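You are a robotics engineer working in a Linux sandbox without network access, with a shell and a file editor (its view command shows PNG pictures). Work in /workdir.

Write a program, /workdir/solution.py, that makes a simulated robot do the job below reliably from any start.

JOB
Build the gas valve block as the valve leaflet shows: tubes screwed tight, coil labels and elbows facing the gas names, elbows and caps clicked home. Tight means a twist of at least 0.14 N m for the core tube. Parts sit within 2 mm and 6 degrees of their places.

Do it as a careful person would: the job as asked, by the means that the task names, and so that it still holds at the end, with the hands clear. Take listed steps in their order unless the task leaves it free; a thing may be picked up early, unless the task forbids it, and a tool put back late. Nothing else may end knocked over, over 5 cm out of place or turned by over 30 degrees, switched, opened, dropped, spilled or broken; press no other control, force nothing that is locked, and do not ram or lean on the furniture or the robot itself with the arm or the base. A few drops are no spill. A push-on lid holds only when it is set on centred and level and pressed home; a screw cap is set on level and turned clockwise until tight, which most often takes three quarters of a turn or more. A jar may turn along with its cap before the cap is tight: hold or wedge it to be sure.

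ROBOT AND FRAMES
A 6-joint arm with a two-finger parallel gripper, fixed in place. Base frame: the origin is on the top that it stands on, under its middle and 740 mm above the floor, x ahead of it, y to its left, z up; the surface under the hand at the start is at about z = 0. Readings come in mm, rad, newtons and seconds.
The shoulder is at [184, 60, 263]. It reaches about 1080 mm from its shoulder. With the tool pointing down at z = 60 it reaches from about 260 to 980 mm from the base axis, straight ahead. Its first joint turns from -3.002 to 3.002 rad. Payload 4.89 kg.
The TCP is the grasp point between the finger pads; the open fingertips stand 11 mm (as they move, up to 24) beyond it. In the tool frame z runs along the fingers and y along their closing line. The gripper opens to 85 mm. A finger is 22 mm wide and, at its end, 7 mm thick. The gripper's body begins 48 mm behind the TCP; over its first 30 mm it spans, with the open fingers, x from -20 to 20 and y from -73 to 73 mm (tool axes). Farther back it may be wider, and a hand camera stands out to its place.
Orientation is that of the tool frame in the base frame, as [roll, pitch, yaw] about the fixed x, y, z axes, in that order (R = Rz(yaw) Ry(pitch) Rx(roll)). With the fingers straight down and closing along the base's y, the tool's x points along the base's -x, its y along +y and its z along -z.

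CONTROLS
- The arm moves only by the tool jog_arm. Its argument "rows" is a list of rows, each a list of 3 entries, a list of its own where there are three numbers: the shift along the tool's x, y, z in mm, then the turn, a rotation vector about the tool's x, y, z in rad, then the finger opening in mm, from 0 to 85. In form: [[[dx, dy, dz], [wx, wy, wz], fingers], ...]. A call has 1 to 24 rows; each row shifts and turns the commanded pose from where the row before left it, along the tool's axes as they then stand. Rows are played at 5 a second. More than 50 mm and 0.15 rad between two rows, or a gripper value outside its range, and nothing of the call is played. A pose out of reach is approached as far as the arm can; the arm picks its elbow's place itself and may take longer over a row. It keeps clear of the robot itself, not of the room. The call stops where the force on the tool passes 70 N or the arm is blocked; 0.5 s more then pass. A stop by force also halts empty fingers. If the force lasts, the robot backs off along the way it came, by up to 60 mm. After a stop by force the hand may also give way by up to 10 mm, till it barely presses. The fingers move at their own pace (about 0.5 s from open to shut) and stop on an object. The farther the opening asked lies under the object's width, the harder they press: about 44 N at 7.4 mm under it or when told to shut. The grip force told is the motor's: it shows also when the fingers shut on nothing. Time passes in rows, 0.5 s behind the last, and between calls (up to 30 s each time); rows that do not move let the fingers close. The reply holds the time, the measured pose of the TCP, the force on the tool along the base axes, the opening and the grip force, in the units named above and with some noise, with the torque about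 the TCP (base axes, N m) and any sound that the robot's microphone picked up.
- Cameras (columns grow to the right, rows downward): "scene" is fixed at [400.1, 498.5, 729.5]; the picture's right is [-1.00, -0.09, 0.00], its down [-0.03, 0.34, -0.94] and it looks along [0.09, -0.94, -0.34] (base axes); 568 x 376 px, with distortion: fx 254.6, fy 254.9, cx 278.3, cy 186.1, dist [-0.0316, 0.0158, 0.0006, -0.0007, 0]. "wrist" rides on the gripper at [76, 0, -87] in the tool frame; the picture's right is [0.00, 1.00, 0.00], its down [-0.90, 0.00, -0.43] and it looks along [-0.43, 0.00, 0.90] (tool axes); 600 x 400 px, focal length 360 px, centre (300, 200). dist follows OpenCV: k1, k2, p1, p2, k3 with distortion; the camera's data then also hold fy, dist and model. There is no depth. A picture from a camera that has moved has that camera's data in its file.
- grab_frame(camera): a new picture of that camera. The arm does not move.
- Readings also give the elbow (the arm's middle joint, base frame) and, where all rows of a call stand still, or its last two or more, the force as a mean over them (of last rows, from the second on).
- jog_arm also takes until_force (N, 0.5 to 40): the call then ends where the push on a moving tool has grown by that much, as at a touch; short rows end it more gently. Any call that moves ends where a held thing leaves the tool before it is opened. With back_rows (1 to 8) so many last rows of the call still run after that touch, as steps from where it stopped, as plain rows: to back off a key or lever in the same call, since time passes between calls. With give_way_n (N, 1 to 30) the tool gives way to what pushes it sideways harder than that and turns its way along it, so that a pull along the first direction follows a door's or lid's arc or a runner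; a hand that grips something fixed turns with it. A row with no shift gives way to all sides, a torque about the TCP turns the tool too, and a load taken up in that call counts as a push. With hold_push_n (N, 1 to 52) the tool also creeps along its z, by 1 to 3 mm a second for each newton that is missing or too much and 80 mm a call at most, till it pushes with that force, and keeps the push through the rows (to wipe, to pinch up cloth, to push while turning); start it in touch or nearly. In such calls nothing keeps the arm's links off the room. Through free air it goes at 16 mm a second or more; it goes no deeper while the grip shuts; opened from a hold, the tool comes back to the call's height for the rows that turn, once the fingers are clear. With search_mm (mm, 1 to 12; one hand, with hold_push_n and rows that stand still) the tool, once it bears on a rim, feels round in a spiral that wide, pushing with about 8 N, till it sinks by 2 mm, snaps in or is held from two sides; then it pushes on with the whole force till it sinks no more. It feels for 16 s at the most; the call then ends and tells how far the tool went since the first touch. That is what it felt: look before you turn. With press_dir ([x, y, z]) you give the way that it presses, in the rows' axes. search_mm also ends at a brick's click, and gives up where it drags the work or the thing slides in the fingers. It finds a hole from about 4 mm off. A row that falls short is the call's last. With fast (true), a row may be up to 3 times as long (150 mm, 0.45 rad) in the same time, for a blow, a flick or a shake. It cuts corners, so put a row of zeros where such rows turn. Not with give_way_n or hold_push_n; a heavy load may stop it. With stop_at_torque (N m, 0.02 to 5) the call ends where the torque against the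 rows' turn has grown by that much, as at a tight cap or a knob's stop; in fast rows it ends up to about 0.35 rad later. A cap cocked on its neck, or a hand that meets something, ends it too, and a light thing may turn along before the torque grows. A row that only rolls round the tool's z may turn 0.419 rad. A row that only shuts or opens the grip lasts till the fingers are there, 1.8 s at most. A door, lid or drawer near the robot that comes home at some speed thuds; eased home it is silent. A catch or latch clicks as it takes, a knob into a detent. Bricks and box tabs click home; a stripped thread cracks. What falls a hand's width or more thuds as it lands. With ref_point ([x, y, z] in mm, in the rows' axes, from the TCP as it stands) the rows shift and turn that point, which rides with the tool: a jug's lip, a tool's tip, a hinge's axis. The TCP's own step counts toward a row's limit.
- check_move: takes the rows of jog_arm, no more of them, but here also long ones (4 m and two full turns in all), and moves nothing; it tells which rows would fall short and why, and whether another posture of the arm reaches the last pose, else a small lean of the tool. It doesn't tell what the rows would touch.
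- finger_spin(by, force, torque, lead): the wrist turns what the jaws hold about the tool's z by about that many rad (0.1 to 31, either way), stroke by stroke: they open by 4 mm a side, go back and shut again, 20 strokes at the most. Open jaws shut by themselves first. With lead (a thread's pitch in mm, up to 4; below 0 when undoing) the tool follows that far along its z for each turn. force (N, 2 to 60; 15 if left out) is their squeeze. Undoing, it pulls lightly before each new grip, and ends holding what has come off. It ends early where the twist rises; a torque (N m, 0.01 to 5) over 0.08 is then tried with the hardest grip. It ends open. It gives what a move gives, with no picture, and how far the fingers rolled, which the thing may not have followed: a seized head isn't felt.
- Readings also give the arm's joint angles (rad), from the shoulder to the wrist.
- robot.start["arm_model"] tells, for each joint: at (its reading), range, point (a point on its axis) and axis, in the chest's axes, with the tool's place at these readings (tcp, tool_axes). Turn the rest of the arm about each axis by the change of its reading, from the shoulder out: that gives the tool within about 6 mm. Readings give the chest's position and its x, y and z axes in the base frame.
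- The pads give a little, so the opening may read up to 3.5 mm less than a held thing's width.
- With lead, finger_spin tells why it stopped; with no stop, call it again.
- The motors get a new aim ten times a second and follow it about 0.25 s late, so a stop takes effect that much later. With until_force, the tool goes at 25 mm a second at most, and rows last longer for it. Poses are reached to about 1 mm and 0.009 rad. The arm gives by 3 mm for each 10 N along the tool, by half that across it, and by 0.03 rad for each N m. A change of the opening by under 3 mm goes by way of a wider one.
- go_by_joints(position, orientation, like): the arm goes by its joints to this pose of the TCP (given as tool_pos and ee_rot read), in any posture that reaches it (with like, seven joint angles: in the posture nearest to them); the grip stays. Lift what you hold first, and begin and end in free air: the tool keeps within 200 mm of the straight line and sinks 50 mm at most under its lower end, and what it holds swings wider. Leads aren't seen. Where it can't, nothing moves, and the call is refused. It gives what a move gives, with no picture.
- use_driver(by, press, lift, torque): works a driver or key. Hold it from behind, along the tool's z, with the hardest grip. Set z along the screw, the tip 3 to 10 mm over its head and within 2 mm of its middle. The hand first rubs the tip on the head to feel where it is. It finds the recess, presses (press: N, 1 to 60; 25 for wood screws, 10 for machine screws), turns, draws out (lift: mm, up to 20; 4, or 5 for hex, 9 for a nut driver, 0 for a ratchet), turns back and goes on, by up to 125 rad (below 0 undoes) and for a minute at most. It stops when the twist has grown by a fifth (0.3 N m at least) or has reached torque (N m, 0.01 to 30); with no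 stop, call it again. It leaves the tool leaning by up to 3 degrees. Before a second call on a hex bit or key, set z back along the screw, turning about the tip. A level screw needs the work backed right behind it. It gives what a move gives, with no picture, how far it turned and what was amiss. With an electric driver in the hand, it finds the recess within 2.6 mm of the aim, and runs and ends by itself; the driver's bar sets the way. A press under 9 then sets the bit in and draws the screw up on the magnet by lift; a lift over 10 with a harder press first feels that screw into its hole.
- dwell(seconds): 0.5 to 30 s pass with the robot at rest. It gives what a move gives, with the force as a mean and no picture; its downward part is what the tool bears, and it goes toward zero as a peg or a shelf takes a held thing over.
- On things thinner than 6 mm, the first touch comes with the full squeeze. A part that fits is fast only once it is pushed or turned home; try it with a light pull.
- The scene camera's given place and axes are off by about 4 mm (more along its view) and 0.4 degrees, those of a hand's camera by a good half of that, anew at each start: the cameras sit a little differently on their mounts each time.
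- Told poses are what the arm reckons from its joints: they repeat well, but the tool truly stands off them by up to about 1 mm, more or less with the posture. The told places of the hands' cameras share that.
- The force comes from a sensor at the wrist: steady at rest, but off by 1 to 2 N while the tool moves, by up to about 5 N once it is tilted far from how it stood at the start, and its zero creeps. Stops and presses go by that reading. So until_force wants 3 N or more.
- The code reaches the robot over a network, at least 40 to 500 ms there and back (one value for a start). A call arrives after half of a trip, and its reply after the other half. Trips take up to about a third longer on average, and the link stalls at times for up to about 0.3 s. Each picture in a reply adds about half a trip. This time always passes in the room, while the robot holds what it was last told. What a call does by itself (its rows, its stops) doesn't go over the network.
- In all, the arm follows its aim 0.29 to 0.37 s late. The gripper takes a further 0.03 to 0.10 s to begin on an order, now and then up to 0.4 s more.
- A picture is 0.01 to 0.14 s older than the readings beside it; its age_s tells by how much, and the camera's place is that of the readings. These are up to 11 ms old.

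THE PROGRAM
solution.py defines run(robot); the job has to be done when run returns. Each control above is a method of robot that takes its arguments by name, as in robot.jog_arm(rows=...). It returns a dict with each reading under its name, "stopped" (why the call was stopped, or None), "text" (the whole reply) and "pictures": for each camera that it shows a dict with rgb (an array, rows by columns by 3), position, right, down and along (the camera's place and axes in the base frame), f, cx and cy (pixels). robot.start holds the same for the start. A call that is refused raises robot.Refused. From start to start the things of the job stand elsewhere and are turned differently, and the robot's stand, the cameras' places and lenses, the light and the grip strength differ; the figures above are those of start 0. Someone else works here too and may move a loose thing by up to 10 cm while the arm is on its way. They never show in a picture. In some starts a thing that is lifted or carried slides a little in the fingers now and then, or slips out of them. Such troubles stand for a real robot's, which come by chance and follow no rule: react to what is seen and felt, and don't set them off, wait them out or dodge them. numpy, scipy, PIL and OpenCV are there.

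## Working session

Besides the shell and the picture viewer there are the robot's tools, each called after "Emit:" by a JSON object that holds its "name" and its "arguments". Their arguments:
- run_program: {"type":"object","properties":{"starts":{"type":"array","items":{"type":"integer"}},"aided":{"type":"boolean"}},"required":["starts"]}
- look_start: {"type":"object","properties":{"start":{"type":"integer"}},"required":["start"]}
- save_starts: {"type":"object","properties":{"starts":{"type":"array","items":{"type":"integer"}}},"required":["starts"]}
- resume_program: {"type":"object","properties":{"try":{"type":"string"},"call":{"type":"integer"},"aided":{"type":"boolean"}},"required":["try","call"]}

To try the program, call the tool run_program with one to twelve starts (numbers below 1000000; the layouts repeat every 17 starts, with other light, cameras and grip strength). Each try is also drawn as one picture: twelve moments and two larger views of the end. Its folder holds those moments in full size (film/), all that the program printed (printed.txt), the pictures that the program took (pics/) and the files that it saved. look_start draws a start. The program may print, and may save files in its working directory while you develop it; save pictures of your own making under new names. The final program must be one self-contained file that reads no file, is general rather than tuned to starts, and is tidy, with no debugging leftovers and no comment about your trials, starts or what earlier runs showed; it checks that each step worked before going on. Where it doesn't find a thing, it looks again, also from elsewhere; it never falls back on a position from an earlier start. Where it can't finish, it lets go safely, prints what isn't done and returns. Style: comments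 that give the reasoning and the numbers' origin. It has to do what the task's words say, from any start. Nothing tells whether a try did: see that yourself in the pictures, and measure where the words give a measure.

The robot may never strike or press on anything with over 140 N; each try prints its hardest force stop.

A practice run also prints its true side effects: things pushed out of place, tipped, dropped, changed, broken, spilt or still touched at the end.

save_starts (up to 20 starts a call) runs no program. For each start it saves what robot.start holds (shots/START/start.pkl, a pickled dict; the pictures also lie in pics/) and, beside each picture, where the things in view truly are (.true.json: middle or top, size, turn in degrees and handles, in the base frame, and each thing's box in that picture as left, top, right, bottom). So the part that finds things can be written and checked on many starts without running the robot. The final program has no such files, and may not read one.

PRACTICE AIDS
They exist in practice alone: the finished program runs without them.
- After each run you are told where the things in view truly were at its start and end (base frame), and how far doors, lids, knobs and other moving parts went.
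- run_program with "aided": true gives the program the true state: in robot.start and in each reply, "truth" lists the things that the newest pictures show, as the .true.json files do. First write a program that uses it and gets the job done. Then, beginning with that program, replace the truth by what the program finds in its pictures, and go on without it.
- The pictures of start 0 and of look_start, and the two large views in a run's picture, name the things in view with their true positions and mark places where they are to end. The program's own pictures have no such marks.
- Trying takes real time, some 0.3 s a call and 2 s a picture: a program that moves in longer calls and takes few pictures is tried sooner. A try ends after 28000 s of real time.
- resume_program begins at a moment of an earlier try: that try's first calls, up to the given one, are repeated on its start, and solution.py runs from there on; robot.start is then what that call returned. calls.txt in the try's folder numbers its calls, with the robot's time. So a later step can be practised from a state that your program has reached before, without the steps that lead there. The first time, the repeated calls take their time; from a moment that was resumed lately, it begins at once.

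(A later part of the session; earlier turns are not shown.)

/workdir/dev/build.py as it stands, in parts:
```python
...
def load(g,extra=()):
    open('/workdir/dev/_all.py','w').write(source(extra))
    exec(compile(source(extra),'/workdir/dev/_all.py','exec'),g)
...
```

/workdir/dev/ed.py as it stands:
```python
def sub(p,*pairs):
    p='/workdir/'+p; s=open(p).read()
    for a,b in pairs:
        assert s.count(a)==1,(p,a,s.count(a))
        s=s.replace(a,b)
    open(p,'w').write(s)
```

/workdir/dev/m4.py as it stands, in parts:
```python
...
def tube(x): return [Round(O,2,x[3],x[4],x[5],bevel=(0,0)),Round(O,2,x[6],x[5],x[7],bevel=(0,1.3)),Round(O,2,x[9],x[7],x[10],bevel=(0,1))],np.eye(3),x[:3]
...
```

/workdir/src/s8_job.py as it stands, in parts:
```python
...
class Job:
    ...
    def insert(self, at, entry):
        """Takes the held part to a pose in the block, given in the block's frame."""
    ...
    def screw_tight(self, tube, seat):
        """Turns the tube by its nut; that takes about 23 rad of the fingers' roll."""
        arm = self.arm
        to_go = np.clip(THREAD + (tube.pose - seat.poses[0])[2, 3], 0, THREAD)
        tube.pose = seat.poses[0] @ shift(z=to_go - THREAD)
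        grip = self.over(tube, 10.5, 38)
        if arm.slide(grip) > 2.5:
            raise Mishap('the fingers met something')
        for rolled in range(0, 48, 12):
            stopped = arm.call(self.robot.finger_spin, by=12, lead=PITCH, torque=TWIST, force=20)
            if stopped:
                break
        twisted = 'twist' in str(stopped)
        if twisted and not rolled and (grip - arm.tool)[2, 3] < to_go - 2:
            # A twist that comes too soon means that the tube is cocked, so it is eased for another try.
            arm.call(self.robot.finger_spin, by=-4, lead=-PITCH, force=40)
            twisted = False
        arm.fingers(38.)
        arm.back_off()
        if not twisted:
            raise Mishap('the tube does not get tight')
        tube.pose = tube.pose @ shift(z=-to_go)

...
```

Emit:
{"name": "run_program", "arguments": {"starts": [236,237,238,239,240,241,242], "aided": true}}

```text
start 236: the program ran to its end; ended at 1586 s after 786 calls; force stops 0; side effects: none; picture: runs/043_start236/film.png
truly, at the start (base frame, mm): valve plunger middle [194.0, 664.0, 20.0], turned 0.0 degrees; valve coil middle [387.0, 250.0, 17.0], turned -69.0 degrees; valve plunger middle [125.0, 624.0, 20.0], turned -53.0 degrees; valve coil middle [143.0, 496.0, 17.0], turned -42.0 degrees; valve plunger middle [126.0, 735.0, 20.0], turned -5.0 degrees; valve coil middle [227.0, 200.0, 17.0], turned -92.0 degrees; core tube middle [189.0, 978.0, 30.0], turned -52.0 degrees; coil cap middle [412.0, 328.0, 6.0], turned -148.0 degrees; green hose elbow middle [115.0, 596.0, 8.0], turned 135.0 degrees; core tube middle [139.0, 882.0, 30.0], turned 55.0 degrees; coil cap middle [407.0, 500.0, 6.0], turned -114.0 degrees;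 red hose elbow middle [174.0, 681.0, 8.0], turned 119.0 degrees; core tube middle [390.0, 681.0, 30.0], turned 78.0 degrees; coil cap middle [191.0, 555.0, 6.0], turned -137.0 degrees; blue hose elbow middle [41.0, 708.0, 9.0], turned -139.0 degrees; red guide post middle [386.0, 112.0, 43.0], turned -90.0 degrees
truly, at the end (base frame, mm): valve coil middle [313.0, 599.0, 72.0], turned -90.0 degrees; valve coil middle [313.0, 665.0, 72.0], turned -90.0 degrees; valve coil middle [313.0, 534.0, 72.0], turned -90.0 degrees; core tube middle [307.0, 534.0, 67.0], turned -74.0 degrees; coil cap middle [307.0, 666.0, 96.0], turned -118.0 degrees; green hose elbow middle [257.0, 666.0, 46.0], turned -91.0 degrees; core tube middle [307.0, 600.0, 67.0], turned 30.0 degrees; coil cap middle [307.0, 534.0, 96.0], turned -104.0 degrees; red hose elbow middle [257.0, 600.0, 46.0], turned -90.0 degrees; core tube middle [307.0, 666.0, 67.0], turned 88.0 degrees; coil cap middle [307.0, 600.0, 96.0], turned -142.0 degrees; blue hose elbow middle [257.0, 534.0, 46.0], turned -90.0 degrees; gas manifold middle [289.0, 600.0, 22.0], turned -90.0 degrees; coil rack middle [259.0, 351.0, 8.0], turned -90.0 degrees; plunger rack middle [284.0, 846.0, 10.0], turned -91.0 degrees; valve leaflet middle [551.0, 496.0, 133.0], turned -88.0 degrees
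twist: most unmoved 0.13 moving []
0.4 Nm: None None 0.0
blue elbow, blue station: the part slipped out
coil, red station: the part slipped out
coil, blue station: the part slipped out
built; true z [('elbow', 46.0), ('l cap', 96.0)]
pull: pop pop pop pop pop pop
pressed again: 4 []
The valve block is built.
calls 786 cpu 111 MB 334

start 237: the program ran to its end; ended at 1494 s after 674 calls; force stops 0; side effects: none; picture: runs/043_start237/film.png
truly, at the start (base frame, mm): valve coil middle [368.0, -520.0, 17.0], turned -116.0 degrees; valve coil middle [105.0, -318.0, 20.0], turned -180.0 degrees; valve coil middle [-8.0, -501.0, 17.0], turned 66.0 degrees; core tube middle [429.0, -888.0, 30.0], turned 47.0 degrees; coil cap middle [186.0, -315.0, 6.0], turned 1.0 degrees; green hose elbow middle [540.0, -689.0, 16.0], turned -50.0 degrees; core tube middle [235.0, -741.0, 30.0], turned -28.0 degrees; coil cap middle [-131.0, -380.0, 6.0], turned 82.0 degrees; red hose elbow middle [225.0, -897.0, 8.0], turned -45.0 degrees; core tube middle [204.0, -674.0, 30.0], turned -78.0 degrees; coil cap middle [16.0, -303.0, 11.0], turned -124.0 degrees; blue hose elbow middle [508.0, -816.0, 9.0], turned -158.0 degrees
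truly, at the end (base frame, mm): valve coil middle [250.0, -621.0, 72.0], turned 135.0 degrees; valve coil middle [156.0, -528.0, 72.0], turned 136.0 degrees; valve coil middle [203.0, -574.0, 72.0], turned 134.0 degrees; core tube middle [160.0, -523.0, 67.0], turned 32.0 degrees; coil cap middle [254.0, -617.0, 96.0], turned 15.0 degrees; green hose elbow middle [289.0, -581.0, 46.0], turned 135.0 degrees; core tube middle [207.0, -570.0, 67.0], turned -26.0 degrees; coil cap middle [160.0, -523.0, 96.0], turned 122.0 degrees; red hose elbow middle [242.0, -534.0, 46.0], turned 135.0 degrees; core tube middle [254.0, -617.0, 67.0], turned -66.0 degrees; coil cap middle [207.0, -570.0, 96.0], turned -106.0 degrees; blue hose elbow middle [195.0, -488.0, 46.0], turned 136.0 degrees; gas manifold middle [219.0, -557.0, 22.0], turned 135.0 degrees; coil rack middle [53.0, -392.0, 8.0], turned 135.0 degrees; plunger rack middle [385.0, -725.0, 10.0], turned 135.0 degrees; valve leaflet middle [14.0, -728.0, 133.0], turned 135.0 degrees
twist: most unmoved 0.17 moving []
0.4 Nm: None None -4.0
coil, green station: the part slipped out
built; true z [('elbow', 46.0), ('l cap', 96.0)]
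pull: pop pop pop pop pop pop
pressed again: 6 []
The valve block is built.
calls 674 cpu 132 MB 321

start 238: the program ran to its end; ended at 1347 s after 678 calls; force stops 0; side effects: none; picture: runs/043_start238/film.png
truly, at the start (base frame, mm): valve plunger middle [592.0, -388.0, 20.0], turned -146.0 degrees; valve coil middle [207.0, -434.0, 17.0], turned -89.0 degrees; valve plunger middle [899.0, -345.0, 20.0], turned -48.0 degrees; valve coil middle [289.0, -306.0, 22.0], turned 153.0 degrees; valve plunger middle [763.0, -166.0, 20.0], turned -92.0 degrees; valve coil middle [236.0, -128.0, 17.0], turned 112.0 degrees; core tube middle [837.0, -384.0, 30.0], turned -62.0 degrees; coil cap middle [606.0, -161.0, 6.0], turned 40.0 degrees; green hose elbow middle [673.0, -436.0, 8.0], turned -26.0 degrees; core tube middle [715.0, -135.0, 12.0], turned -167.0 degrees; coil cap middle [396.0, -197.0, 6.0], turned 71.0 degrees; red hose elbow middle [861.0, -173.0, 9.0], turned 96.0 degrees; core tube middle [760.0, -443.0, 30.0], turned 77.0 degrees; coil cap middle [328.0, -251.0, 11.0], turned -81.0 degrees; blue hose elbow middle [673.0, -70.0, 8.0], turned 157.0 degrees; gas manifold middle [500.0, -290.0, 22.0], turned -180.0 degrees
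truly, at the end (base frame, mm): valve coil middle [499.0, -312.0, 72.0], turned 180.0 degrees; valve coil middle [565.0, -312.0, 72.0], turned 180.0 degrees; valve coil middle [433.0, -312.0, 72.0], turned 180.0 degrees; core tube middle [499.0, -307.0, 67.0], turned -77.0 degrees; coil cap middle [566.0, -307.0, 97.0], turned 21.0 degrees; green hose elbow middle [565.0, -256.0, 46.0], turned -180.0 degrees; core tube middle [433.0, -307.0, 67.0], turned 60.0 degrees; coil cap middle [499.0, -307.0, 96.0], turned 69.0 degrees; red hose elbow middle [499.0, -256.0, 46.0], turned -179.0 degrees; core tube middle [565.0, -307.0, 67.0], turned 76.0 degrees; coil cap middle [433.0, -307.0, 96.0], turned -72.0 degrees; blue hose elbow middle [433.0, -256.0, 46.0], turned -180.0 degrees; gas manifold middle [499.0, -289.0, 22.0], turned 180.0 degrees; coil rack middle [246.0, -284.0, 8.0], turned -178.0 degrees; plunger rack middle [735.0, -290.0, 10.0], turned -180.0 degrees; valve leaflet middle [488.0, -550.0, 133.0], turned 179.0 degrees
twist: most unmoved 0.24 moving []
0.4 Nm: None None 0.0
coil, blue station: the part is not where it was
built; true z [('elbow', 46.0), ('l cap', 96.0)]
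pull: pop pop pop pop pop pop
pressed again: 5 []
The valve block is built.
calls 678 cpu 100 MB 333

start 239: the program ran to its end; ended at 1711 s after 724 calls; force stops 0; side effects: none; picture: runs/043_start239/film.png
truly, at the start (base frame, mm): valve plunger middle [448.0, 857.0, 20.0], turned -64.0 degrees; valve coil middle [118.0, 427.0, 17.0], turned 63.0 degrees; valve plunger middle [385.0, 819.0, 20.0], turned -49.0 degrees; valve coil middle [410.0, 329.0, 17.0], turned 102.0 degrees; valve plunger middle [183.0, 583.0, 20.0], turned -96.0 degrees; valve coil middle [181.0, 501.0, 17.0], turned -141.0 degrees; core tube middle [383.0, 604.0, 30.0], turned 3.0 degrees; coil cap middle [341.0, 136.0, 6.0], turned 179.0 degrees; green hose elbow middle [426.0, 944.0, 8.0], turned -16.0 degrees; core tube middle [153.0, 648.0, 30.0], turned -132.0 degrees; coil cap middle [406.0, 269.0, 6.0], turned 130.0 degrees; red hose elbow middle [448.0, 734.0, 8.0], turned 67.0 degrees; core tube middle [412.0, 699.0, 30.0], turned 23.0 degrees; coil cap middle [151.0, 242.0, 6.0], turned -62.0 degrees; blue hose elbow middle [262.0, 892.0, 9.0], turned -47.0 degrees; valve leaflet middle [564.0, 508.0, 133.0], turned -91.0 degrees
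truly, at the end (base frame, mm): valve coil middle [313.0, 550.0, 72.0], turned -90.0 degrees; valve coil middle [313.0, 484.0, 72.0], turned -90.0 degrees; valve coil middle [313.0, 616.0, 72.0], turned -90.0 degrees; core tube middle [307.0, 616.0, 67.0], turned 8.0 degrees; coil cap middle [307.0, 550.0, 96.0], turned -131.0 degrees; green hose elbow middle [257.0, 616.0, 46.0], turned -90.0 degrees; core tube middle [307.0, 484.0, 67.0], turned -146.0 degrees; coil cap middle [307.0, 616.0, 96.0], turned 161.0 degrees; red hose elbow middle [257.0, 550.0, 46.0], turned -90.0 degrees; core tube middle [307.0, 550.0, 67.0], turned 27.0 degrees; coil cap middle [307.0, 484.0, 96.0], turned -56.0 degrees; blue hose elbow middle [257.0, 484.0, 46.0], turned -90.0 degrees; gas manifold middle [289.0, 550.0, 22.0], turned -90.0 degrees; coil rack middle [290.0, 315.0, 8.0], turned -90.0 degrees; plunger rack middle [253.0, 779.0, 10.0], turned -93.0 degrees; valve leaflet middle [564.0, 508.0, 133.0], turned -91.0 degrees
twist: most unmoved 0.18 moving []
0.4 Nm: None None 0.0
green elbow, green station: the part does not stand where it was put
coil, red station: the part slipped out
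built; true z [('elbow', 46.0), ('l cap', 96.0)]
pull: pop pop pop pop pop pop
pressed again: 6 []
The valve block is built.
calls 724 cpu 99 MB 356

start 240: the program ran to its end; ended at 1312 s after 651 calls; force stops 0; side effects: none; picture: runs/043_start240/film.png
truly, at the start (base frame, mm): valve plunger middle [914.0, -178.0, 20.0], turned 9.0 degrees; valve coil middle [340.0, -312.0, 21.0], turned 14.0 degrees; valve plunger middle [631.0, -102.0, 20.0], turned 174.0 degrees; valve coil middle [332.0, -455.0, 17.0], turned -135.0 degrees; valve plunger middle [553.0, -328.0, 20.0], turned -158.0 degrees; valve coil middle [431.0, -83.0, 17.0], turned 2.0 degrees; core tube middle [808.0, -130.0, 30.0], turned -81.0 degrees; coil cap middle [316.0, -242.0, 11.0], turned 63.0 degrees; green hose elbow middle [844.0, -349.0, 8.0], turned 165.0 degrees; core tube middle [853.0, -92.0, 30.0], turned -100.0 degrees; coil cap middle [174.0, -141.0, 6.0], turned -167.0 degrees; red hose elbow middle [600.0, -121.0, 8.0], turned 58.0 degrees; core tube middle [760.0, -113.0, 30.0], turned 162.0 degrees; coil cap middle [370.0, -104.0, 6.0], turned -21.0 degrees; blue hose elbow middle [912.0, -250.0, 9.0], turned 79.0 degrees
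truly, at the end (base frame, mm): valve coil middle [549.0, -263.0, 72.0], turned -180.0 degrees; valve coil middle [483.0, -263.0, 72.0], turned 180.0 degrees; valve coil middle [615.0, -263.0, 72.0], turned 180.0 degrees; core tube middle [549.0, -258.0, 67.0], turned -100.0 degrees; coil cap middle [549.0, -258.0, 96.0], turned 91.0 degrees; green hose elbow middle [615.0, -207.0, 46.0], turned -179.0 degrees; core tube middle [483.0, -258.0, 67.0], turned -129.0 degrees; coil cap middle [483.0, -258.0, 96.0], turned -137.0 degrees; red hose elbow middle [549.0, -207.0, 46.0], turned -180.0 degrees; core tube middle [615.0, -258.0, 67.0], turned 145.0 degrees; coil cap middle [615.0, -258.0, 96.0], turned -21.0 degrees; blue hose elbow middle [483.0, -207.0, 46.0], turned -179.0 degrees; gas manifold middle [549.0, -240.0, 22.0], turned -180.0 degrees; coil rack middle [318.0, -228.0, 8.0], turned 178.0 degrees; plunger rack middle [785.0, -240.0, 10.0], turned -180.0 degrees; valve leaflet middle [653.0, -506.0, 133.0], turned -178.0 degrees
twist: most unmoved 0.21 moving []
0.4 Nm: the twist at the wrist rose to None -6.0
built; true z [('elbow', 46.0), ('l cap', 96.0)]
pull: pop pop pop pop pop pop
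pressed again: 6 []
The valve block is built.
calls 651 cpu 80 MB 333

start 241: the program ran to its end; ended at 1525 s after 688 calls; force stops 0; side effects: none; picture: runs/043_start241/film.png
truly, at the start (base frame, mm): valve plunger middle [901.0, -154.0, 20.0], turned -67.0 degrees; valve coil middle [234.0, -301.0, 22.0], turned 85.0 degrees; valve plunger middle [944.0, -165.0, 20.0], turned 56.0 degrees; valve coil middle [582.0, -42.0, 17.0], turned -61.0 degrees; valve plunger middle [638.0, -354.0, 20.0], turned 80.0 degrees; valve coil middle [509.0, -121.0, 17.0], turned 169.0 degrees; core tube middle [901.0, -262.0, 30.0], turned -113.0 degrees; coil cap middle [208.0, -439.0, 6.0], turned -140.0 degrees; green hose elbow middle [588.0, -348.0, 8.0], turned 99.0 degrees; core tube middle [521.0, -348.0, 30.0], turned -158.0 degrees; coil cap middle [281.0, -174.0, 11.0], turned -84.0 degrees; red hose elbow middle [739.0, -389.0, 8.0], turned 94.0 degrees; core tube middle [888.0, -93.0, 30.0], turned -156.0 degrees; coil cap middle [434.0, -338.0, 6.0], turned 99.0 degrees; blue hose elbow middle [714.0, -95.0, 9.0], turned -123.0 degrees
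truly, at the end (base frame, mm): valve coil middle [483.0, -263.0, 72.0], turned -180.0 degrees; valve coil middle [549.0, -263.0, 72.0], turned 179.0 degrees; valve coil middle [615.0, -263.0, 72.0], turned -180.0 degrees; core tube middle [549.0, -258.0, 67.0], turned -131.0 degrees; coil cap middle [549.0, -258.0, 96.0], turned -93.0 degrees; green hose elbow middle [616.0, -208.0, 46.0], turned 180.0 degrees; core tube middle [615.0, -258.0, 67.0], turned -142.0 degrees; coil cap middle [483.0, -257.0, 96.0], turned -74.0 degrees; red hose elbow middle [549.0, -207.0, 46.0], turned -180.0 degrees; core tube middle [483.0, -257.0, 67.0], turned 178.0 degrees; coil cap middle [615.0, -258.0, 96.0], turned 106.0 degrees; blue hose elbow middle [483.0, -207.0, 46.0], turned -179.0 degrees; gas manifold middle [549.0, -240.0, 22.0], turned 180.0 degrees; coil rack middle [315.0, -240.0, 8.0], turned 180.0 degrees; plunger rack middle [785.0, -240.0, 10.0], turned -180.0 degrees; valve leaflet middle [474.0, -502.0, 133.0], turned -180.0 degrees
twist: most unmoved 0.19 moving [0.19, 0.19, 0.19, 0.21]
0.4 Nm: the twist at the wrist rose to None -1.0
green elbow, green station: the part slipped out
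built; true z [('elbow', 46.0), ('l cap', 96.0)]
pull: pop pop pop pop pop pop
pressed again: 6 []
The valve block is built.
calls 688 cpu 87 MB 333

start 242: the program ran to its end; ended at 1218 s after 576 calls; force stops 0; side effects: none; picture: runs/043_start242/film.png
truly, at the start (base frame, mm): valve coil middle [228.0, 353.0, 22.0], turned 22.0 degrees; valve plunger middle [150.0, 866.0, 20.0], turned -147.0 degrees; valve coil middle [173.0, 596.0, 17.0], turned -36.0 degrees; valve coil middle [451.0, 276.0, 17.0], turned -159.0 degrees; core tube middle [255.0, 899.0, 30.0], turned -93.0 degrees; coil cap middle [336.0, 164.0, 6.0], turned -12.0 degrees; green hose elbow middle [391.0, 681.0, 8.0], turned 148.0 degrees; core tube middle [158.0, 716.0, 30.0], turned -97.0 degrees; coil cap middle [238.0, 189.0, 6.0], turned 112.0 degrees; red hose elbow middle [160.0, 936.0, 8.0], turned 70.0 degrees; core tube middle [414.0, 886.0, 30.0], turned -123.0 degrees
truly, at the end (base frame, mm): valve coil middle [313.0, 550.0, 72.0], turned -90.0 degrees; valve coil middle [313.0, 615.0, 72.0], turned -90.0 degrees; valve coil middle [313.0, 483.0, 72.0], turned -90.0 degrees; core tube middle [308.0, 484.0, 67.0], turned -111.0 degrees; coil cap middle [308.0, 616.0, 95.0], turned 30.0 degrees; green hose elbow middle [258.0, 616.0, 46.0], turned -89.0 degrees; core tube middle [308.0, 616.0, 67.0], turned -107.0 degrees; coil cap middle [307.0, 484.0, 97.0], turned 141.0 degrees; red hose elbow middle [257.0, 550.0, 46.0], turned -91.0 degrees; core tube middle [308.0, 550.0, 67.0], turned -132.0 degrees; coil cap middle [308.0, 550.0, 96.0], turned 59.0 degrees; blue hose elbow middle [257.0, 484.0, 46.0], turned -92.0 degrees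; gas manifold middle [290.0, 550.0, 22.0], turned -90.0 degrees; coil rack middle [290.0, 315.0, 8.0], turned -90.0 degrees; plunger rack middle [290.0, 785.0, 10.0], turned -90.0 degrees; valve leaflet middle [560.0, 619.0, 133.0], turned -89.0 degrees
twist: most unmoved 0.3 moving []
0.4 Nm: None None 0.0
green elbow, green station: it is not fast yet, so it is pressed home
built; true z [('elbow', 46.0), ('l cap', 95.0)]
pull: pop pop pop pop pop pop
pressed again: 3 []
The valve block is built.
calls 576 cpu 79 MB 333
```

```bash
cd /workdir; for s in 238 242; do echo "== $s"; grep -E "snap|pop" runs/043_start$s/log.txt | sed -E "s/\{[^}]*\}//; s/stopped in row.*(snap|pop)/\1/; s/F\[[^]]*\]//; s/ +/ /g" | awk '{gsub(/\[|\]/,""); print}' | awk '$(NF-2)>108 || $(NF-2)=="" ' | cut -c1-70 | tail -9; done; for d in runs/043_*; do echo -n "${d##*t} "; grep " fin " $d/log.txt | grep -v "'torque': 0.4" | awk '{printf "%s", (/twist at/ ? "T " : "-")}'; echo; done; n=$(grep -n -m1 " pop" runs/043_start242/log.txt | cut -d: -f1); sed -n "$((n-2)),$((n+30))p" runs/043_start242/log.txt | grep -E "snap|pop|click_home" | sed "s/'press_dir.*\]}/}/" | cut -c1-150
```

```text
== 238
 #516 t1078 jog 11 -> -66.5 20.5 113.  w21.6 snap
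 #535 t1106 jog 11 ->  0.1 20.5 113.  w21.6 snap
 #554 t1135 jog 11 ->  65.4 20.6 113.2 w22.0 snap
#607 t1228 jog 3 -> -66.2 20.4 118.4 w22.0 pop
#609 t1231 jog 2 -> -66.3 20.5 118.1 w36.0 snap
#617 t1245 jog 3 ->  -0.2 20.6 118.7 w22.0 pop
#627 t1263 jog 3 ->  66. 20. 119.5 w21.6 pop
 #661 t1322 jog 12 ->  -0.5 20. 125.2 w0.0 snap
 #669 t1336 jog 12 ->  66.2 20.3 125.1 w0.0 snap
== 242
 #431 t969 jog 2 -> -65. 18.4 113.  w29.6 snap
 #449 t998 jog 11 ->  0.4 21.1 113.  w21.6 snap
 #469 t1032 jog 2 ->  68.6 19.6 115.1 w30.0 snap
#518 t1121 jog 2 -> -65.6 19.9 116.6 w22.0 pop
#521 t1125 jog 2 -> -66.7 19.4 117.8 w36.0 snap
#530 t1140 jog 3 ->  0.6 20.1 119.  w22.0 pop
#541 t1158 jog 3 ->  66.4 20.1 118.3 w21.6 pop
#543 t1160 jog 2 ->  66.4 20.2 117.  w36.0 snap
 #567 t1206 jog 12 ->  -0.6 20.5 125.4 w0.0 snap
236 -T -T -T 
237 -T -T -T 
238 -T -T -T 
239 -T -T -T 
240 -T -T -T 
241 -T -T -T 
242 -T -T -T 
    #321 t777 jog 12  -> [  0.3 -28.8  79.3] F[-0.2 -1.3 -0.3] w16.0  pop
    #323 t781 jog 11 {'until_force': 24} -> [  0.9 -29.3  72.9] F[ 0.5 -8.6 22.7] w16.0  snap
```

```bash
cd /workdir; cat > /tmp/e5.py <<'EOF'
import sys; sys.path.insert(0, '/workdir/dev')
from ed import sub
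sub('src/s8_job.py',
 ("            # A twist that comes too soon means that the tube is cocked, so it is eased for another try.\n",
  "            # A twist that comes too soon, by roll and by depth, means a cocked tube. It is eased for another try.\n"))
EOF
python /tmp/e5.py; python dev/build.py; cp solution.py /tmp/solution_044.py; rm -rf /tmp/src_044; cp -r src /tmp/src_044; awk 'length>120' solution.py; diff /tmp/solution_038.py solution.py | grep '^>' | cut -c3- | head -80
```

```text
It listens for each click. Whatever has been moved or has slipped out is searched for and taken up again.
        self.misses = 0
    def __init__(self, robot, listen):
        self.robot, self.reading, self.listen = robot, robot.start, listen
        self.held, self.held_width = None, 0.
    @property
    def tips(self):
        return apply(self.tool, (0, 0, fingertip(self.width)))

        before = self.tips
        self.aim = self.tool
        self.listen(str(self.reading.get('heard')), np.array([before, self.tips]))
CLICKS = {(kind, station) for station in STATIONS for kind in (ELBOWS[station], CAP)}  # the steps that end in a click
TWIST = .24  # N m: well over the 0.14 asked, for the wrist's reading is noisy
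        self.robot, self.arm, self.world = robot, Arm(robot, self.listen), None
        self.done, self.unclicked, self.pops = {}, set(CLICKS), 0

    # --- listening ---

    def listen(self, heard, tips):
        """Keeps track of what is clicked home, from a move's sounds and the fingertips' places before and after it.

        A part snaps as it takes, and pops if it comes free again, as it may when the fingers open or shut on it.
        A free one stands only about a millimetre higher, which the camera cannot tell."""
        if not self.world or not ('snap' in heard or 'pop' in heard):
            return
        # These seats are 55 mm or more apart.
        at_hand = {step for step in CLICKS
                   if np.linalg.norm(tips - seat_for(self.world, *step).poses[0][:3, 3], axis=1).min() < 27}
        if 'pop' not in heard:
            self.unclicked -= at_hand
            return
        self.pops += 1
        # A pop away from the fingers may have come from any of them.
        self.unclicked |= at_hand or CLICKS
        for step in self.unclicked & set(self.done):
            self.world.loose.append(self.undo(step))

    def undo(self, step):
        """Counts a step as not done after all, and returns its part."""
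        self.unclicked |= CLICKS & {step}
        self.world.fitted.remove(self.done[step])
        return self.done.pop(step)
        arm.held_width = arm.width
        part, arm.held = Part(arm.held.kind, arm.tool @ arm.held.pose), None
    def carry(self, part, move, target, step):
        """Takes a part to the target, which is the step's seat if there is one, and checks that it stands there."""
        way = [leg @ tool for leg in move.way_out]
            if step in self.unclicked:
        for rolled in range(0, 48, 12):
            stopped = arm.call(self.robot.finger_spin, by=12, lead=PITCH, torque=TWIST, force=20)
            if stopped:
                break
        twisted = 'twist' in str(stopped)
        if twisted and not rolled and (grip - arm.tool)[2, 3] < to_go - 2:
            # A twist that comes too soon, by roll and by depth, means a cocked tube. It is eased for another try.
        """Presses on the part's top with the shut fingertips, twice as hard as a click takes.

        If it bears that at its right height without a snap, it was home already."""
        arm, pops = self.arm, self.pops
        if missed or self.pops > pops:
        world, step, tried, stuck = self.world, (kind, station), [], 0
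                    self.carry(part, move, target, step if target is seat else None)
                elif step in self.unclicked:
                    print(f'{kind.name}, {station} station: it is not fast yet, so it is pressed home')
                    self.unclicked.discard(step)
                self.done[step] = part
                self.undo((kind, station))
```

Emit:
{"name": "run_program", "arguments": {"starts": [243,244,245,246,247,248,249,250]}}

```text
start 243: the program ran to its end; ended at 1098 s after 439 calls; force stops 0; side effects: none; picture: runs/044_start243/film.png
truly, at the start (base frame, mm): valve coil middle [621.0, 374.0, 17.0], turned 70.0 degrees; valve plunger middle [521.0, 249.0, 20.0], turned -176.0 degrees; valve coil middle [350.0, -95.0, 17.0], turned -130.0 degrees; valve plunger middle [546.0, 440.0, 20.0], turned 93.0 degrees; valve coil middle [492.0, 58.0, 22.0], turned 125.0 degrees; core tube middle [916.0, 277.0, 30.0], turned 132.0 degrees; coil cap middle [290.0, 97.0, 6.0], turned 4.0 degrees; green hose elbow middle [782.0, 235.0, 8.0], turned 151.0 degrees; core tube middle [838.0, 389.0, 43.0], turned -126.0 degrees; coil cap middle [578.0, -83.0, 6.0], turned -81.0 degrees; red hose elbow middle [640.0, 78.0, 8.0], turned -5.0 degrees; core tube middle [776.0, 542.0, 30.0], turned -142.0 degrees; coil cap middle [430.0, 230.0, 6.0], turned 54.0 degrees; blue hose elbow middle [711.0, 503.0, 9.0], turned -119.0 degrees
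truly, at the end (base frame, mm): valve coil middle [692.0, 249.0, 72.0], turned -135.0 degrees; valve coil middle [598.0, 156.0, 72.0], turned -134.0 degrees; valve coil middle [645.0, 202.0, 72.0], turned -135.0 degrees; core tube middle [594.0, 160.0, 67.0], turned 128.0 degrees; coil cap middle [594.0, 160.0, 96.0], turned 17.0 degrees; green hose elbow middle [652.0, 289.0, 46.0], turned -135.0 degrees; core tube middle [688.0, 253.0, 67.0], turned -129.0 degrees; coil cap middle [641.0, 207.0, 96.0], turned -49.0 degrees; red hose elbow middle [605.0, 242.0, 46.0], turned -135.0 degrees; core tube middle [641.0, 207.0, 67.0], turned 137.0 degrees; coil cap middle [688.0, 253.0, 96.0], turned 58.0 degrees; blue hose elbow middle [559.0, 196.0, 46.0], turned -136.0 degrees; gas manifold middle [628.0, 219.0, 22.0], turned -135.0 degrees; coil rack middle [452.0, 55.0, 8.0], turned -134.0 degrees; valve leaflet middle [810.0, 33.0, 133.0], turned -136.0 degrees; plunger rack middle [837.0, 388.0, 10.0], turned -126.0 degrees
red elbow, red station: it is not fast yet, so it is pressed home
The valve block is built.

start 244: the program ran to its end; ended at 1279 s after 585 calls; force stops 0; side effects: none; picture: runs/044_start244/film.png
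truly, at the start (base frame, mm): valve plunger middle [170.0, -290.0, 20.0], turned -146.0 degrees; valve coil middle [171.0, -501.0, 17.0], turned -114.0 degrees; valve plunger middle [154.0, -160.0, 20.0], turned -68.0 degrees; valve coil middle [142.0, -756.0, 17.0], turned -66.0 degrees; valve plunger middle [157.0, -203.0, 20.0], turned 124.0 degrees; valve coil middle [385.0, -804.0, 17.0], turned -25.0 degrees; core tube middle [392.0, -37.0, 30.0], turned 167.0 degrees; coil cap middle [303.0, -752.0, 6.0], turned -167.0 degrees; green hose elbow middle [142.0, -346.0, 8.0], turned -100.0 degrees; core tube middle [389.0, -342.0, 30.0], turned -3.0 degrees; coil cap middle [455.0, -664.0, 6.0], turned -86.0 degrees; red hose elbow middle [165.0, -245.0, 8.0], turned -79.0 degrees; core tube middle [446.0, -143.0, 30.0], turned -71.0 degrees; coil cap middle [171.0, -659.0, 6.0], turned 65.0 degrees; blue hose elbow middle [366.0, -65.0, 16.0], turned -77.0 degrees; valve leaflet middle [541.0, -419.0, 133.0], turned -90.0 degrees
truly, at the end (base frame, mm): valve coil middle [313.0, -333.0, 72.0], turned -90.0 degrees; valve coil middle [313.0, -399.0, 72.0], turned -90.0 degrees; valve coil middle [313.0, -465.0, 72.0], turned -90.0 degrees; core tube middle [308.0, -465.0, 67.0], turned 129.0 degrees; coil cap middle [308.0, -399.0, 96.0], turned -154.0 degrees; green hose elbow middle [257.0, -333.0, 46.0], turned -90.0 degrees; core tube middle [307.0, -333.0, 67.0], turned -6.0 degrees; coil cap middle [308.0, -465.0, 96.0], turned -91.0 degrees; red hose elbow middle [257.0, -400.0, 46.0], turned -90.0 degrees; core tube middle [308.0, -399.0, 67.0], turned -108.0 degrees; coil cap middle [307.0, -333.0, 96.0], turned 81.0 degrees; blue hose elbow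 middle [257.0, -466.0, 46.0], turned -89.0 degrees; gas manifold middle [290.0, -399.0, 22.0], turned -90.0 degrees; coil rack middle [290.0, -635.0, 8.0], turned -90.0 degrees; plunger rack middle [304.0, -173.0, 10.0], turned -90.0 degrees; valve leaflet middle [541.0, -419.0, 133.0], turned -90.0 degrees
The valve block is built.

start 245: the program ran to its end; ended at 1028 s after 448 calls; force stops 0; side effects: none; picture: runs/044_start245/film.png
truly, at the start (base frame, mm): valve plunger middle [888.0, -35.0, 20.0], turned -33.0 degrees; valve coil middle [367.0, -346.0, 22.0], turned 39.0 degrees; valve plunger middle [583.0, -336.0, 20.0], turned -92.0 degrees; valve coil middle [309.0, -261.0, 22.0], turned 59.0 degrees; valve plunger middle [718.0, -348.0, 20.0], turned -52.0 degrees; valve coil middle [387.0, -121.0, 17.0], turned -94.0 degrees; core tube middle [908.0, -284.0, 30.0], turned 37.0 degrees; coil cap middle [485.0, -78.0, 6.0], turned -41.0 degrees; green hose elbow middle [646.0, -345.0, 8.0], turned -23.0 degrees; core tube middle [680.0, -123.0, 30.0], turned -60.0 degrees; coil cap middle [320.0, -117.0, 6.0], turned -37.0 degrees; red hose elbow middle [512.0, -108.0, 8.0], turned -140.0 degrees; core tube middle [786.0, -111.0, 30.0], turned -37.0 degrees; coil cap middle [242.0, -249.0, 11.0], turned -180.0 degrees; blue hose elbow middle [508.0, -339.0, 9.0], turned -172.0 degrees; coil rack middle [308.0, -268.0, 8.0], turned -180.0 degrees
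truly, at the end (base frame, mm): valve coil middle [484.0, -263.0, 72.0], turned 180.0 degrees; valve coil middle [550.0, -263.0, 72.0], turned -179.0 degrees; valve coil middle [616.0, -263.0, 72.0], turned 180.0 degrees; core tube middle [484.0, -258.0, 67.0], turned 33.0 degrees; coil cap middle [616.0, -258.0, 96.0], turned -59.0 degrees; green hose elbow middle [616.0, -207.0, 46.0], turned 179.0 degrees; core tube middle [616.0, -258.0, 67.0], turned -66.0 degrees; coil cap middle [484.0, -258.0, 96.0], turned -27.0 degrees; red hose elbow middle [550.0, -207.0, 46.0], turned -180.0 degrees; core tube middle [550.0, -258.0, 67.0], turned -51.0 degrees; coil cap middle [550.0, -258.0, 96.0], turned -144.0 degrees; blue hose elbow middle [484.0, -207.0, 46.0], turned -180.0 degrees; gas manifold middle [550.0, -240.0, 22.0], turned 180.0 degrees; coil rack middle [308.0, -268.0, 8.0], turned -180.0 degrees; plunger rack middle [785.0, -240.0, 10.0], turned -180.0 degrees; valve leaflet middle [578.0, -490.0, 133.0], turned -178.0 degrees
The valve block is built.

start 246: the program ran to its end; ended at 980 s after 448 calls; force stops 0; side effects: none; picture: runs/044_start246/film.png
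truly, at the start (base frame, mm): valve plunger middle [671.0, -423.0, 20.0], turned 163.0 degrees; valve coil middle [250.0, -155.0, 17.0], turned 170.0 degrees; valve plunger middle [494.0, -411.0, 20.0], turned 50.0 degrees; valve coil middle [454.0, -169.0, 17.0], turned -87.0 degrees; valve plunger middle [518.0, -116.0, 20.0], turned -64.0 degrees; valve coil middle [202.0, -281.0, 22.0], turned -33.0 degrees; core tube middle [876.0, -385.0, 30.0], turned 42.0 degrees; coil cap middle [350.0, -181.0, 6.0], turned 147.0 degrees; green hose elbow middle [885.0, -436.0, 8.0], turned 75.0 degrees; core tube middle [696.0, -161.0, 30.0], turned 34.0 degrees; red hose elbow middle [753.0, -425.0, 8.0], turned -99.0 degrees; core tube middle [850.0, -223.0, 30.0], turned 34.0 degrees; coil cap middle [424.0, -391.0, 6.0], turned 66.0 degrees; blue hose elbow middle [619.0, -401.0, 9.0], turned 73.0 degrees; coil rack middle [265.0, -290.0, 8.0], turned -180.0 degrees; valve leaflet middle [509.0, -545.0, 133.0], turned -180.0 degrees
truly, at the end (base frame, mm): valve coil middle [434.0, -313.0, 72.0], turned 180.0 degrees; valve coil middle [566.0, -313.0, 72.0], turned 180.0 degrees; valve coil middle [500.0, -313.0, 72.0], turned -179.0 degrees; core tube middle [434.0, -307.0, 67.0], turned 25.0 degrees; coil cap middle [566.0, -308.0, 96.0], turned 164.0 degrees; green hose elbow middle [566.0, -257.0, 46.0], turned 180.0 degrees; core tube middle [566.0, -308.0, 67.0], turned 18.0 degrees; coil cap middle [434.0, -307.0, 96.0], turned 63.0 degrees; red hose elbow middle [500.0, -257.0, 46.0], turned -180.0 degrees; core tube middle [500.0, -307.0, 67.0], turned 20.0 degrees; coil cap middle [500.0, -307.0, 96.0], turned 82.0 degrees; blue hose elbow middle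 [434.0, -257.0, 46.0], turned 180.0 degrees; gas manifold middle [500.0, -289.0, 22.0], turned 180.0 degrees; coil rack middle [265.0, -290.0, 8.0], turned 180.0 degrees; plunger rack middle [735.0, -290.0, 10.0], turned 180.0 degrees; valve leaflet middle [509.0, -545.0, 133.0], turned -180.0 degrees
The valve block is built.

start 247: the program ran to its end; ended at 1215 s after 458 calls; force stops 0; side effects: none; picture: runs/044_start247/film.png
truly, at the start (base frame, mm): valve plunger middle [690.0, -101.0, 20.0], turned 75.0 degrees; valve coil middle [214.0, -307.0, 22.0], turned 71.0 degrees; valve plunger middle [524.0, -205.0, 20.0], turned 159.0 degrees; valve coil middle [280.0, -413.0, 17.0], turned -79.0 degrees; valve plunger middle [782.0, -154.0, 20.0], turned 75.0 degrees; valve coil middle [430.0, -392.0, 17.0], turned -170.0 degrees; core tube middle [789.0, -407.0, 30.0], turned 55.0 degrees; coil cap middle [489.0, -400.0, 6.0], turned -16.0 degrees; green hose elbow middle [689.0, -172.0, 8.0], turned 22.0 degrees; core tube middle [601.0, -198.0, 30.0], turned 70.0 degrees; coil cap middle [363.0, -166.0, 6.0], turned -90.0 degrees; red hose elbow middle [844.0, -266.0, 8.0], turned -158.0 degrees; core tube middle [873.0, -326.0, 30.0], turned -172.0 degrees; coil cap middle [577.0, -146.0, 6.0], turned -139.0 degrees; blue hose elbow middle [894.0, -268.0, 9.0], turned -87.0 degrees
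truly, at the end (base frame, mm): valve coil middle [434.0, -313.0, 72.0], turned 180.0 degrees; valve coil middle [500.0, -313.0, 72.0], turned 180.0 degrees; valve coil middle [566.0, -313.0, 72.0], turned 180.0 degrees; core tube middle [500.0, -307.0, 67.0], turned 46.0 degrees; coil cap middle [434.0, -307.0, 96.0], turned -16.0 degrees; green hose elbow middle [566.0, -257.0, 46.0], turned -179.0 degrees; core tube middle [566.0, -308.0, 67.0], turned 65.0 degrees; coil cap middle [566.0, -308.0, 96.0], turned -77.0 degrees; red hose elbow middle [500.0, -257.0, 46.0], turned 180.0 degrees; core tube middle [434.0, -307.0, 67.0], turned 166.0 degrees; coil cap middle [500.0, -307.0, 96.0], turned -153.0 degrees; blue hose elbow middle [434.0, -257.0, 46.0], turned 180.0 degrees; gas manifold middle [500.0, -289.0, 22.0], turned 180.0 degrees; coil rack middle [258.0, -295.0, 8.0], turned 179.0 degrees; plunger rack middle [735.0, -290.0, 10.0], turned -180.0 degrees; valve leaflet middle [441.0, -556.0, 133.0], turned 179.0 degrees
The valve block is built.

start 248: the program ran to its end; ended at 1175 s after 460 calls; force stops 0; side effects: none; picture: runs/044_start248/film.png
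truly, at the start (base frame, mm): valve plunger middle [492.0, 805.0, 20.0], turned 68.0 degrees; valve coil middle [294.0, 268.0, 22.0], turned -48.0 degrees; valve plunger middle [178.0, 750.0, 20.0], turned -163.0 degrees; valve coil middle [158.0, 421.0, 17.0], turned 112.0 degrees; valve plunger middle [108.0, 699.0, 20.0], turned -144.0 degrees; valve coil middle [400.0, 449.0, 17.0], turned 99.0 degrees; core tube middle [439.0, 795.0, 30.0], turned -136.0 degrees; coil cap middle [185.0, 283.0, 6.0], turned 46.0 degrees; green hose elbow middle [385.0, 661.0, 8.0], turned -169.0 degrees; core tube middle [396.0, 549.0, 30.0], turned -67.0 degrees; coil cap middle [366.0, 314.0, 11.0], turned -161.0 degrees; red hose elbow middle [173.0, 624.0, 8.0], turned 38.0 degrees; core tube middle [434.0, 894.0, 30.0], turned 24.0 degrees; coil cap middle [152.0, 499.0, 6.0], turned -178.0 degrees; blue hose elbow middle [154.0, 582.0, 9.0], turned -69.0 degrees; red guide post middle [386.0, 62.0, 43.0], turned -90.0 degrees
truly, at the end (base frame, mm): valve coil middle [313.0, 484.0, 72.0], turned -90.0 degrees; valve coil middle [313.0, 550.0, 72.0], turned -90.0 degrees; valve coil middle [313.0, 616.0, 72.0], turned -90.0 degrees; core tube middle [308.0, 550.0, 67.0], turned -140.0 degrees; coil cap middle [308.0, 550.0, 96.0], turned 62.0 degrees; green hose elbow middle [257.0, 616.0, 46.0], turned -90.0 degrees; core tube middle [307.0, 616.0, 67.0], turned -58.0 degrees; coil cap middle [308.0, 484.0, 96.0], turned -138.0 degrees; red hose elbow middle [257.0, 550.0, 46.0], turned -90.0 degrees; core tube middle [308.0, 484.0, 67.0], turned 20.0 degrees; coil cap middle [307.0, 616.0, 96.0], turned 171.0 degrees; blue hose elbow middle [257.0, 484.0, 46.0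], turned -89.0 degrees; gas manifold middle [290.0, 550.0, 22.0], turned -90.0 degrees; coil rack middle [295.0, 306.0, 8.0], turned -90.0 degrees; valve leaflet middle [542.0, 542.0, 133.0], turned -89.0 degrees; plunger rack middle [290.0, 785.0, 10.0], turned -90.0 degrees
The valve block is built.

start 249: the program ran to its end; ended at 1116 s after 521 calls; force stops 0; side effects: none; picture: runs/044_start249/film.png
truly, at the start (base frame, mm): valve plunger middle [134.0, 906.0, 20.0], turned -42.0 degrees; valve coil middle [59.0, 477.0, 17.0], turned 166.0 degrees; valve plunger middle [23.0, 813.0, 20.0], turned 64.0 degrees; valve coil middle [109.0, 630.0, 17.0], turned 109.0 degrees; valve plunger middle [123.0, 977.0, 20.0], turned 65.0 degrees; valve coil middle [119.0, 306.0, 17.0], turned -110.0 degrees; core tube middle [142.0, 846.0, 30.0], turned 50.0 degrees; coil cap middle [122.0, 511.0, 6.0], turned 92.0 degrees; green hose elbow middle [57.0, 738.0, 8.0], turned -32.0 degrees; core tube middle [117.0, 565.0, 30.0], turned -159.0 degrees; coil cap middle [365.0, 602.0, 6.0], turned -165.0 degrees; red hose elbow middle [449.0, 897.0, 8.0], turned -59.0 degrees; core tube middle [347.0, 776.0, 30.0], turned -47.0 degrees; coil cap middle [274.0, 237.0, 6.0], turned -90.0 degrees; blue hose elbow middle [408.0, 941.0, 9.0], turned -7.0 degrees; coil rack middle [293.0, 406.0, 8.0], turned -93.0 degrees
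truly, at the end (base frame, mm): valve coil middle [263.0, 650.0, 72.0], turned -90.0 degrees; valve coil middle [264.0, 715.0, 72.0], turned -90.0 degrees; valve coil middle [263.0, 583.0, 72.0], turned -90.0 degrees; core tube middle [258.0, 584.0, 67.0], turned 44.0 degrees; coil cap middle [258.0, 716.0, 96.0], turned 89.0 degrees; green hose elbow middle [207.0, 716.0, 46.0], turned -91.0 degrees; core tube middle [258.0, 650.0, 67.0], turned -156.0 degrees; coil cap middle [258.0, 584.0, 96.0], turned -162.0 degrees; red hose elbow middle [207.0, 650.0, 46.0], turned -90.0 degrees; core tube middle [258.0, 716.0, 67.0], turned -46.0 degrees; coil cap middle [258.0, 650.0, 96.0], turned -51.0 degrees; blue hose elbow middle [207.0, 584.0, 46.0], turned -89.0 degrees; gas manifold middle [240.0, 650.0, 22.0], turned -90.0 degrees; coil rack middle [293.0, 406.0, 8.0], turned -93.0 degrees; plunger rack middle [255.0, 876.0, 10.0], turned -92.0 degrees; valve leaflet middle [499.0, 641.0, 133.0], turned -91.0 degrees
red elbow, red station: the part does not stand where it was put
The valve block is built.

start 250: the program ran to its end; ended at 1286 s after 465 calls; force stops 0; side effects: none; picture: runs/044_start250/film.png
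truly, at the start (base frame, mm): valve plunger middle [348.0, 720.0, 20.0], turned -59.0 degrees; valve coil middle [40.0, 563.0, 17.0], turned 170.0 degrees; valve plunger middle [361.0, 930.0, 20.0], turned -98.0 degrees; valve coil middle [43.0, 487.0, 17.0], turned 57.0 degrees; valve coil middle [128.0, 212.0, 17.0], turned 177.0 degrees; core tube middle [127.0, 623.0, 30.0], turned 103.0 degrees; coil cap middle [351.0, 462.0, 6.0], turned -89.0 degrees; green hose elbow middle [67.0, 849.0, 8.0], turned -71.0 degrees; core tube middle [209.0, 931.0, 30.0], turned -5.0 degrees; coil cap middle [299.0, 232.0, 6.0], turned 61.0 degrees; red hose elbow middle [104.0, 782.0, 8.0], turned -47.0 degrees; core tube middle [95.0, 736.0, 30.0], turned -131.0 degrees; coil cap middle [102.0, 380.0, 6.0], turned 52.0 degrees; blue hose elbow middle [361.0, 527.0, 9.0], turned 52.0 degrees; valve leaflet middle [492.0, 649.0, 133.0], turned -92.0 degrees; coil rack middle [240.0, 365.0, 8.0], turned -90.0 degrees
truly, at the end (base frame, mm): valve coil middle [264.0, 665.0, 72.0], turned -92.0 degrees; valve coil middle [263.0, 599.0, 72.0], turned -90.0 degrees; valve coil middle [264.0, 533.0, 72.0], turned -91.0 degrees; core tube middle [258.0, 665.0, 67.0], turned 98.0 degrees; coil cap middle [258.0, 665.0, 96.0], turned -69.0 degrees; green hose elbow middle [208.0, 665.0, 46.0], turned -89.0 degrees; core tube middle [258.0, 533.0, 67.0], turned 0.0 degrees; coil cap middle [258.0, 533.0, 96.0], turned 102.0 degrees; red hose elbow middle [208.0, 599.0, 46.0], turned -91.0 degrees; core tube middle [258.0, 599.0, 67.0], turned -149.0 degrees; coil cap middle [258.0, 599.0, 96.0], turned 59.0 degrees; blue hose elbow middle [208.0, 533.0, 46.0], turned -90.0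 degrees; gas manifold middle [240.0, 599.0, 22.0], turned -90.0 degrees; coil rack middle [240.0, 365.0, 8.0], turned -90.0 degrees; plunger rack middle [240.0, 835.0, 10.0], turned -90.0 degrees; valve leaflet middle [492.0, 649.0, 133.0], turned -92.0 degrees
The valve block is built.
```

```bash
cd /workdir; cmp solution.py /tmp/solution_044.py && echo same; wc -l solution.py; ls
```

```text
same
2198 solution.py
dev
pics
runs
shots
solution.py
src
start0
v
```

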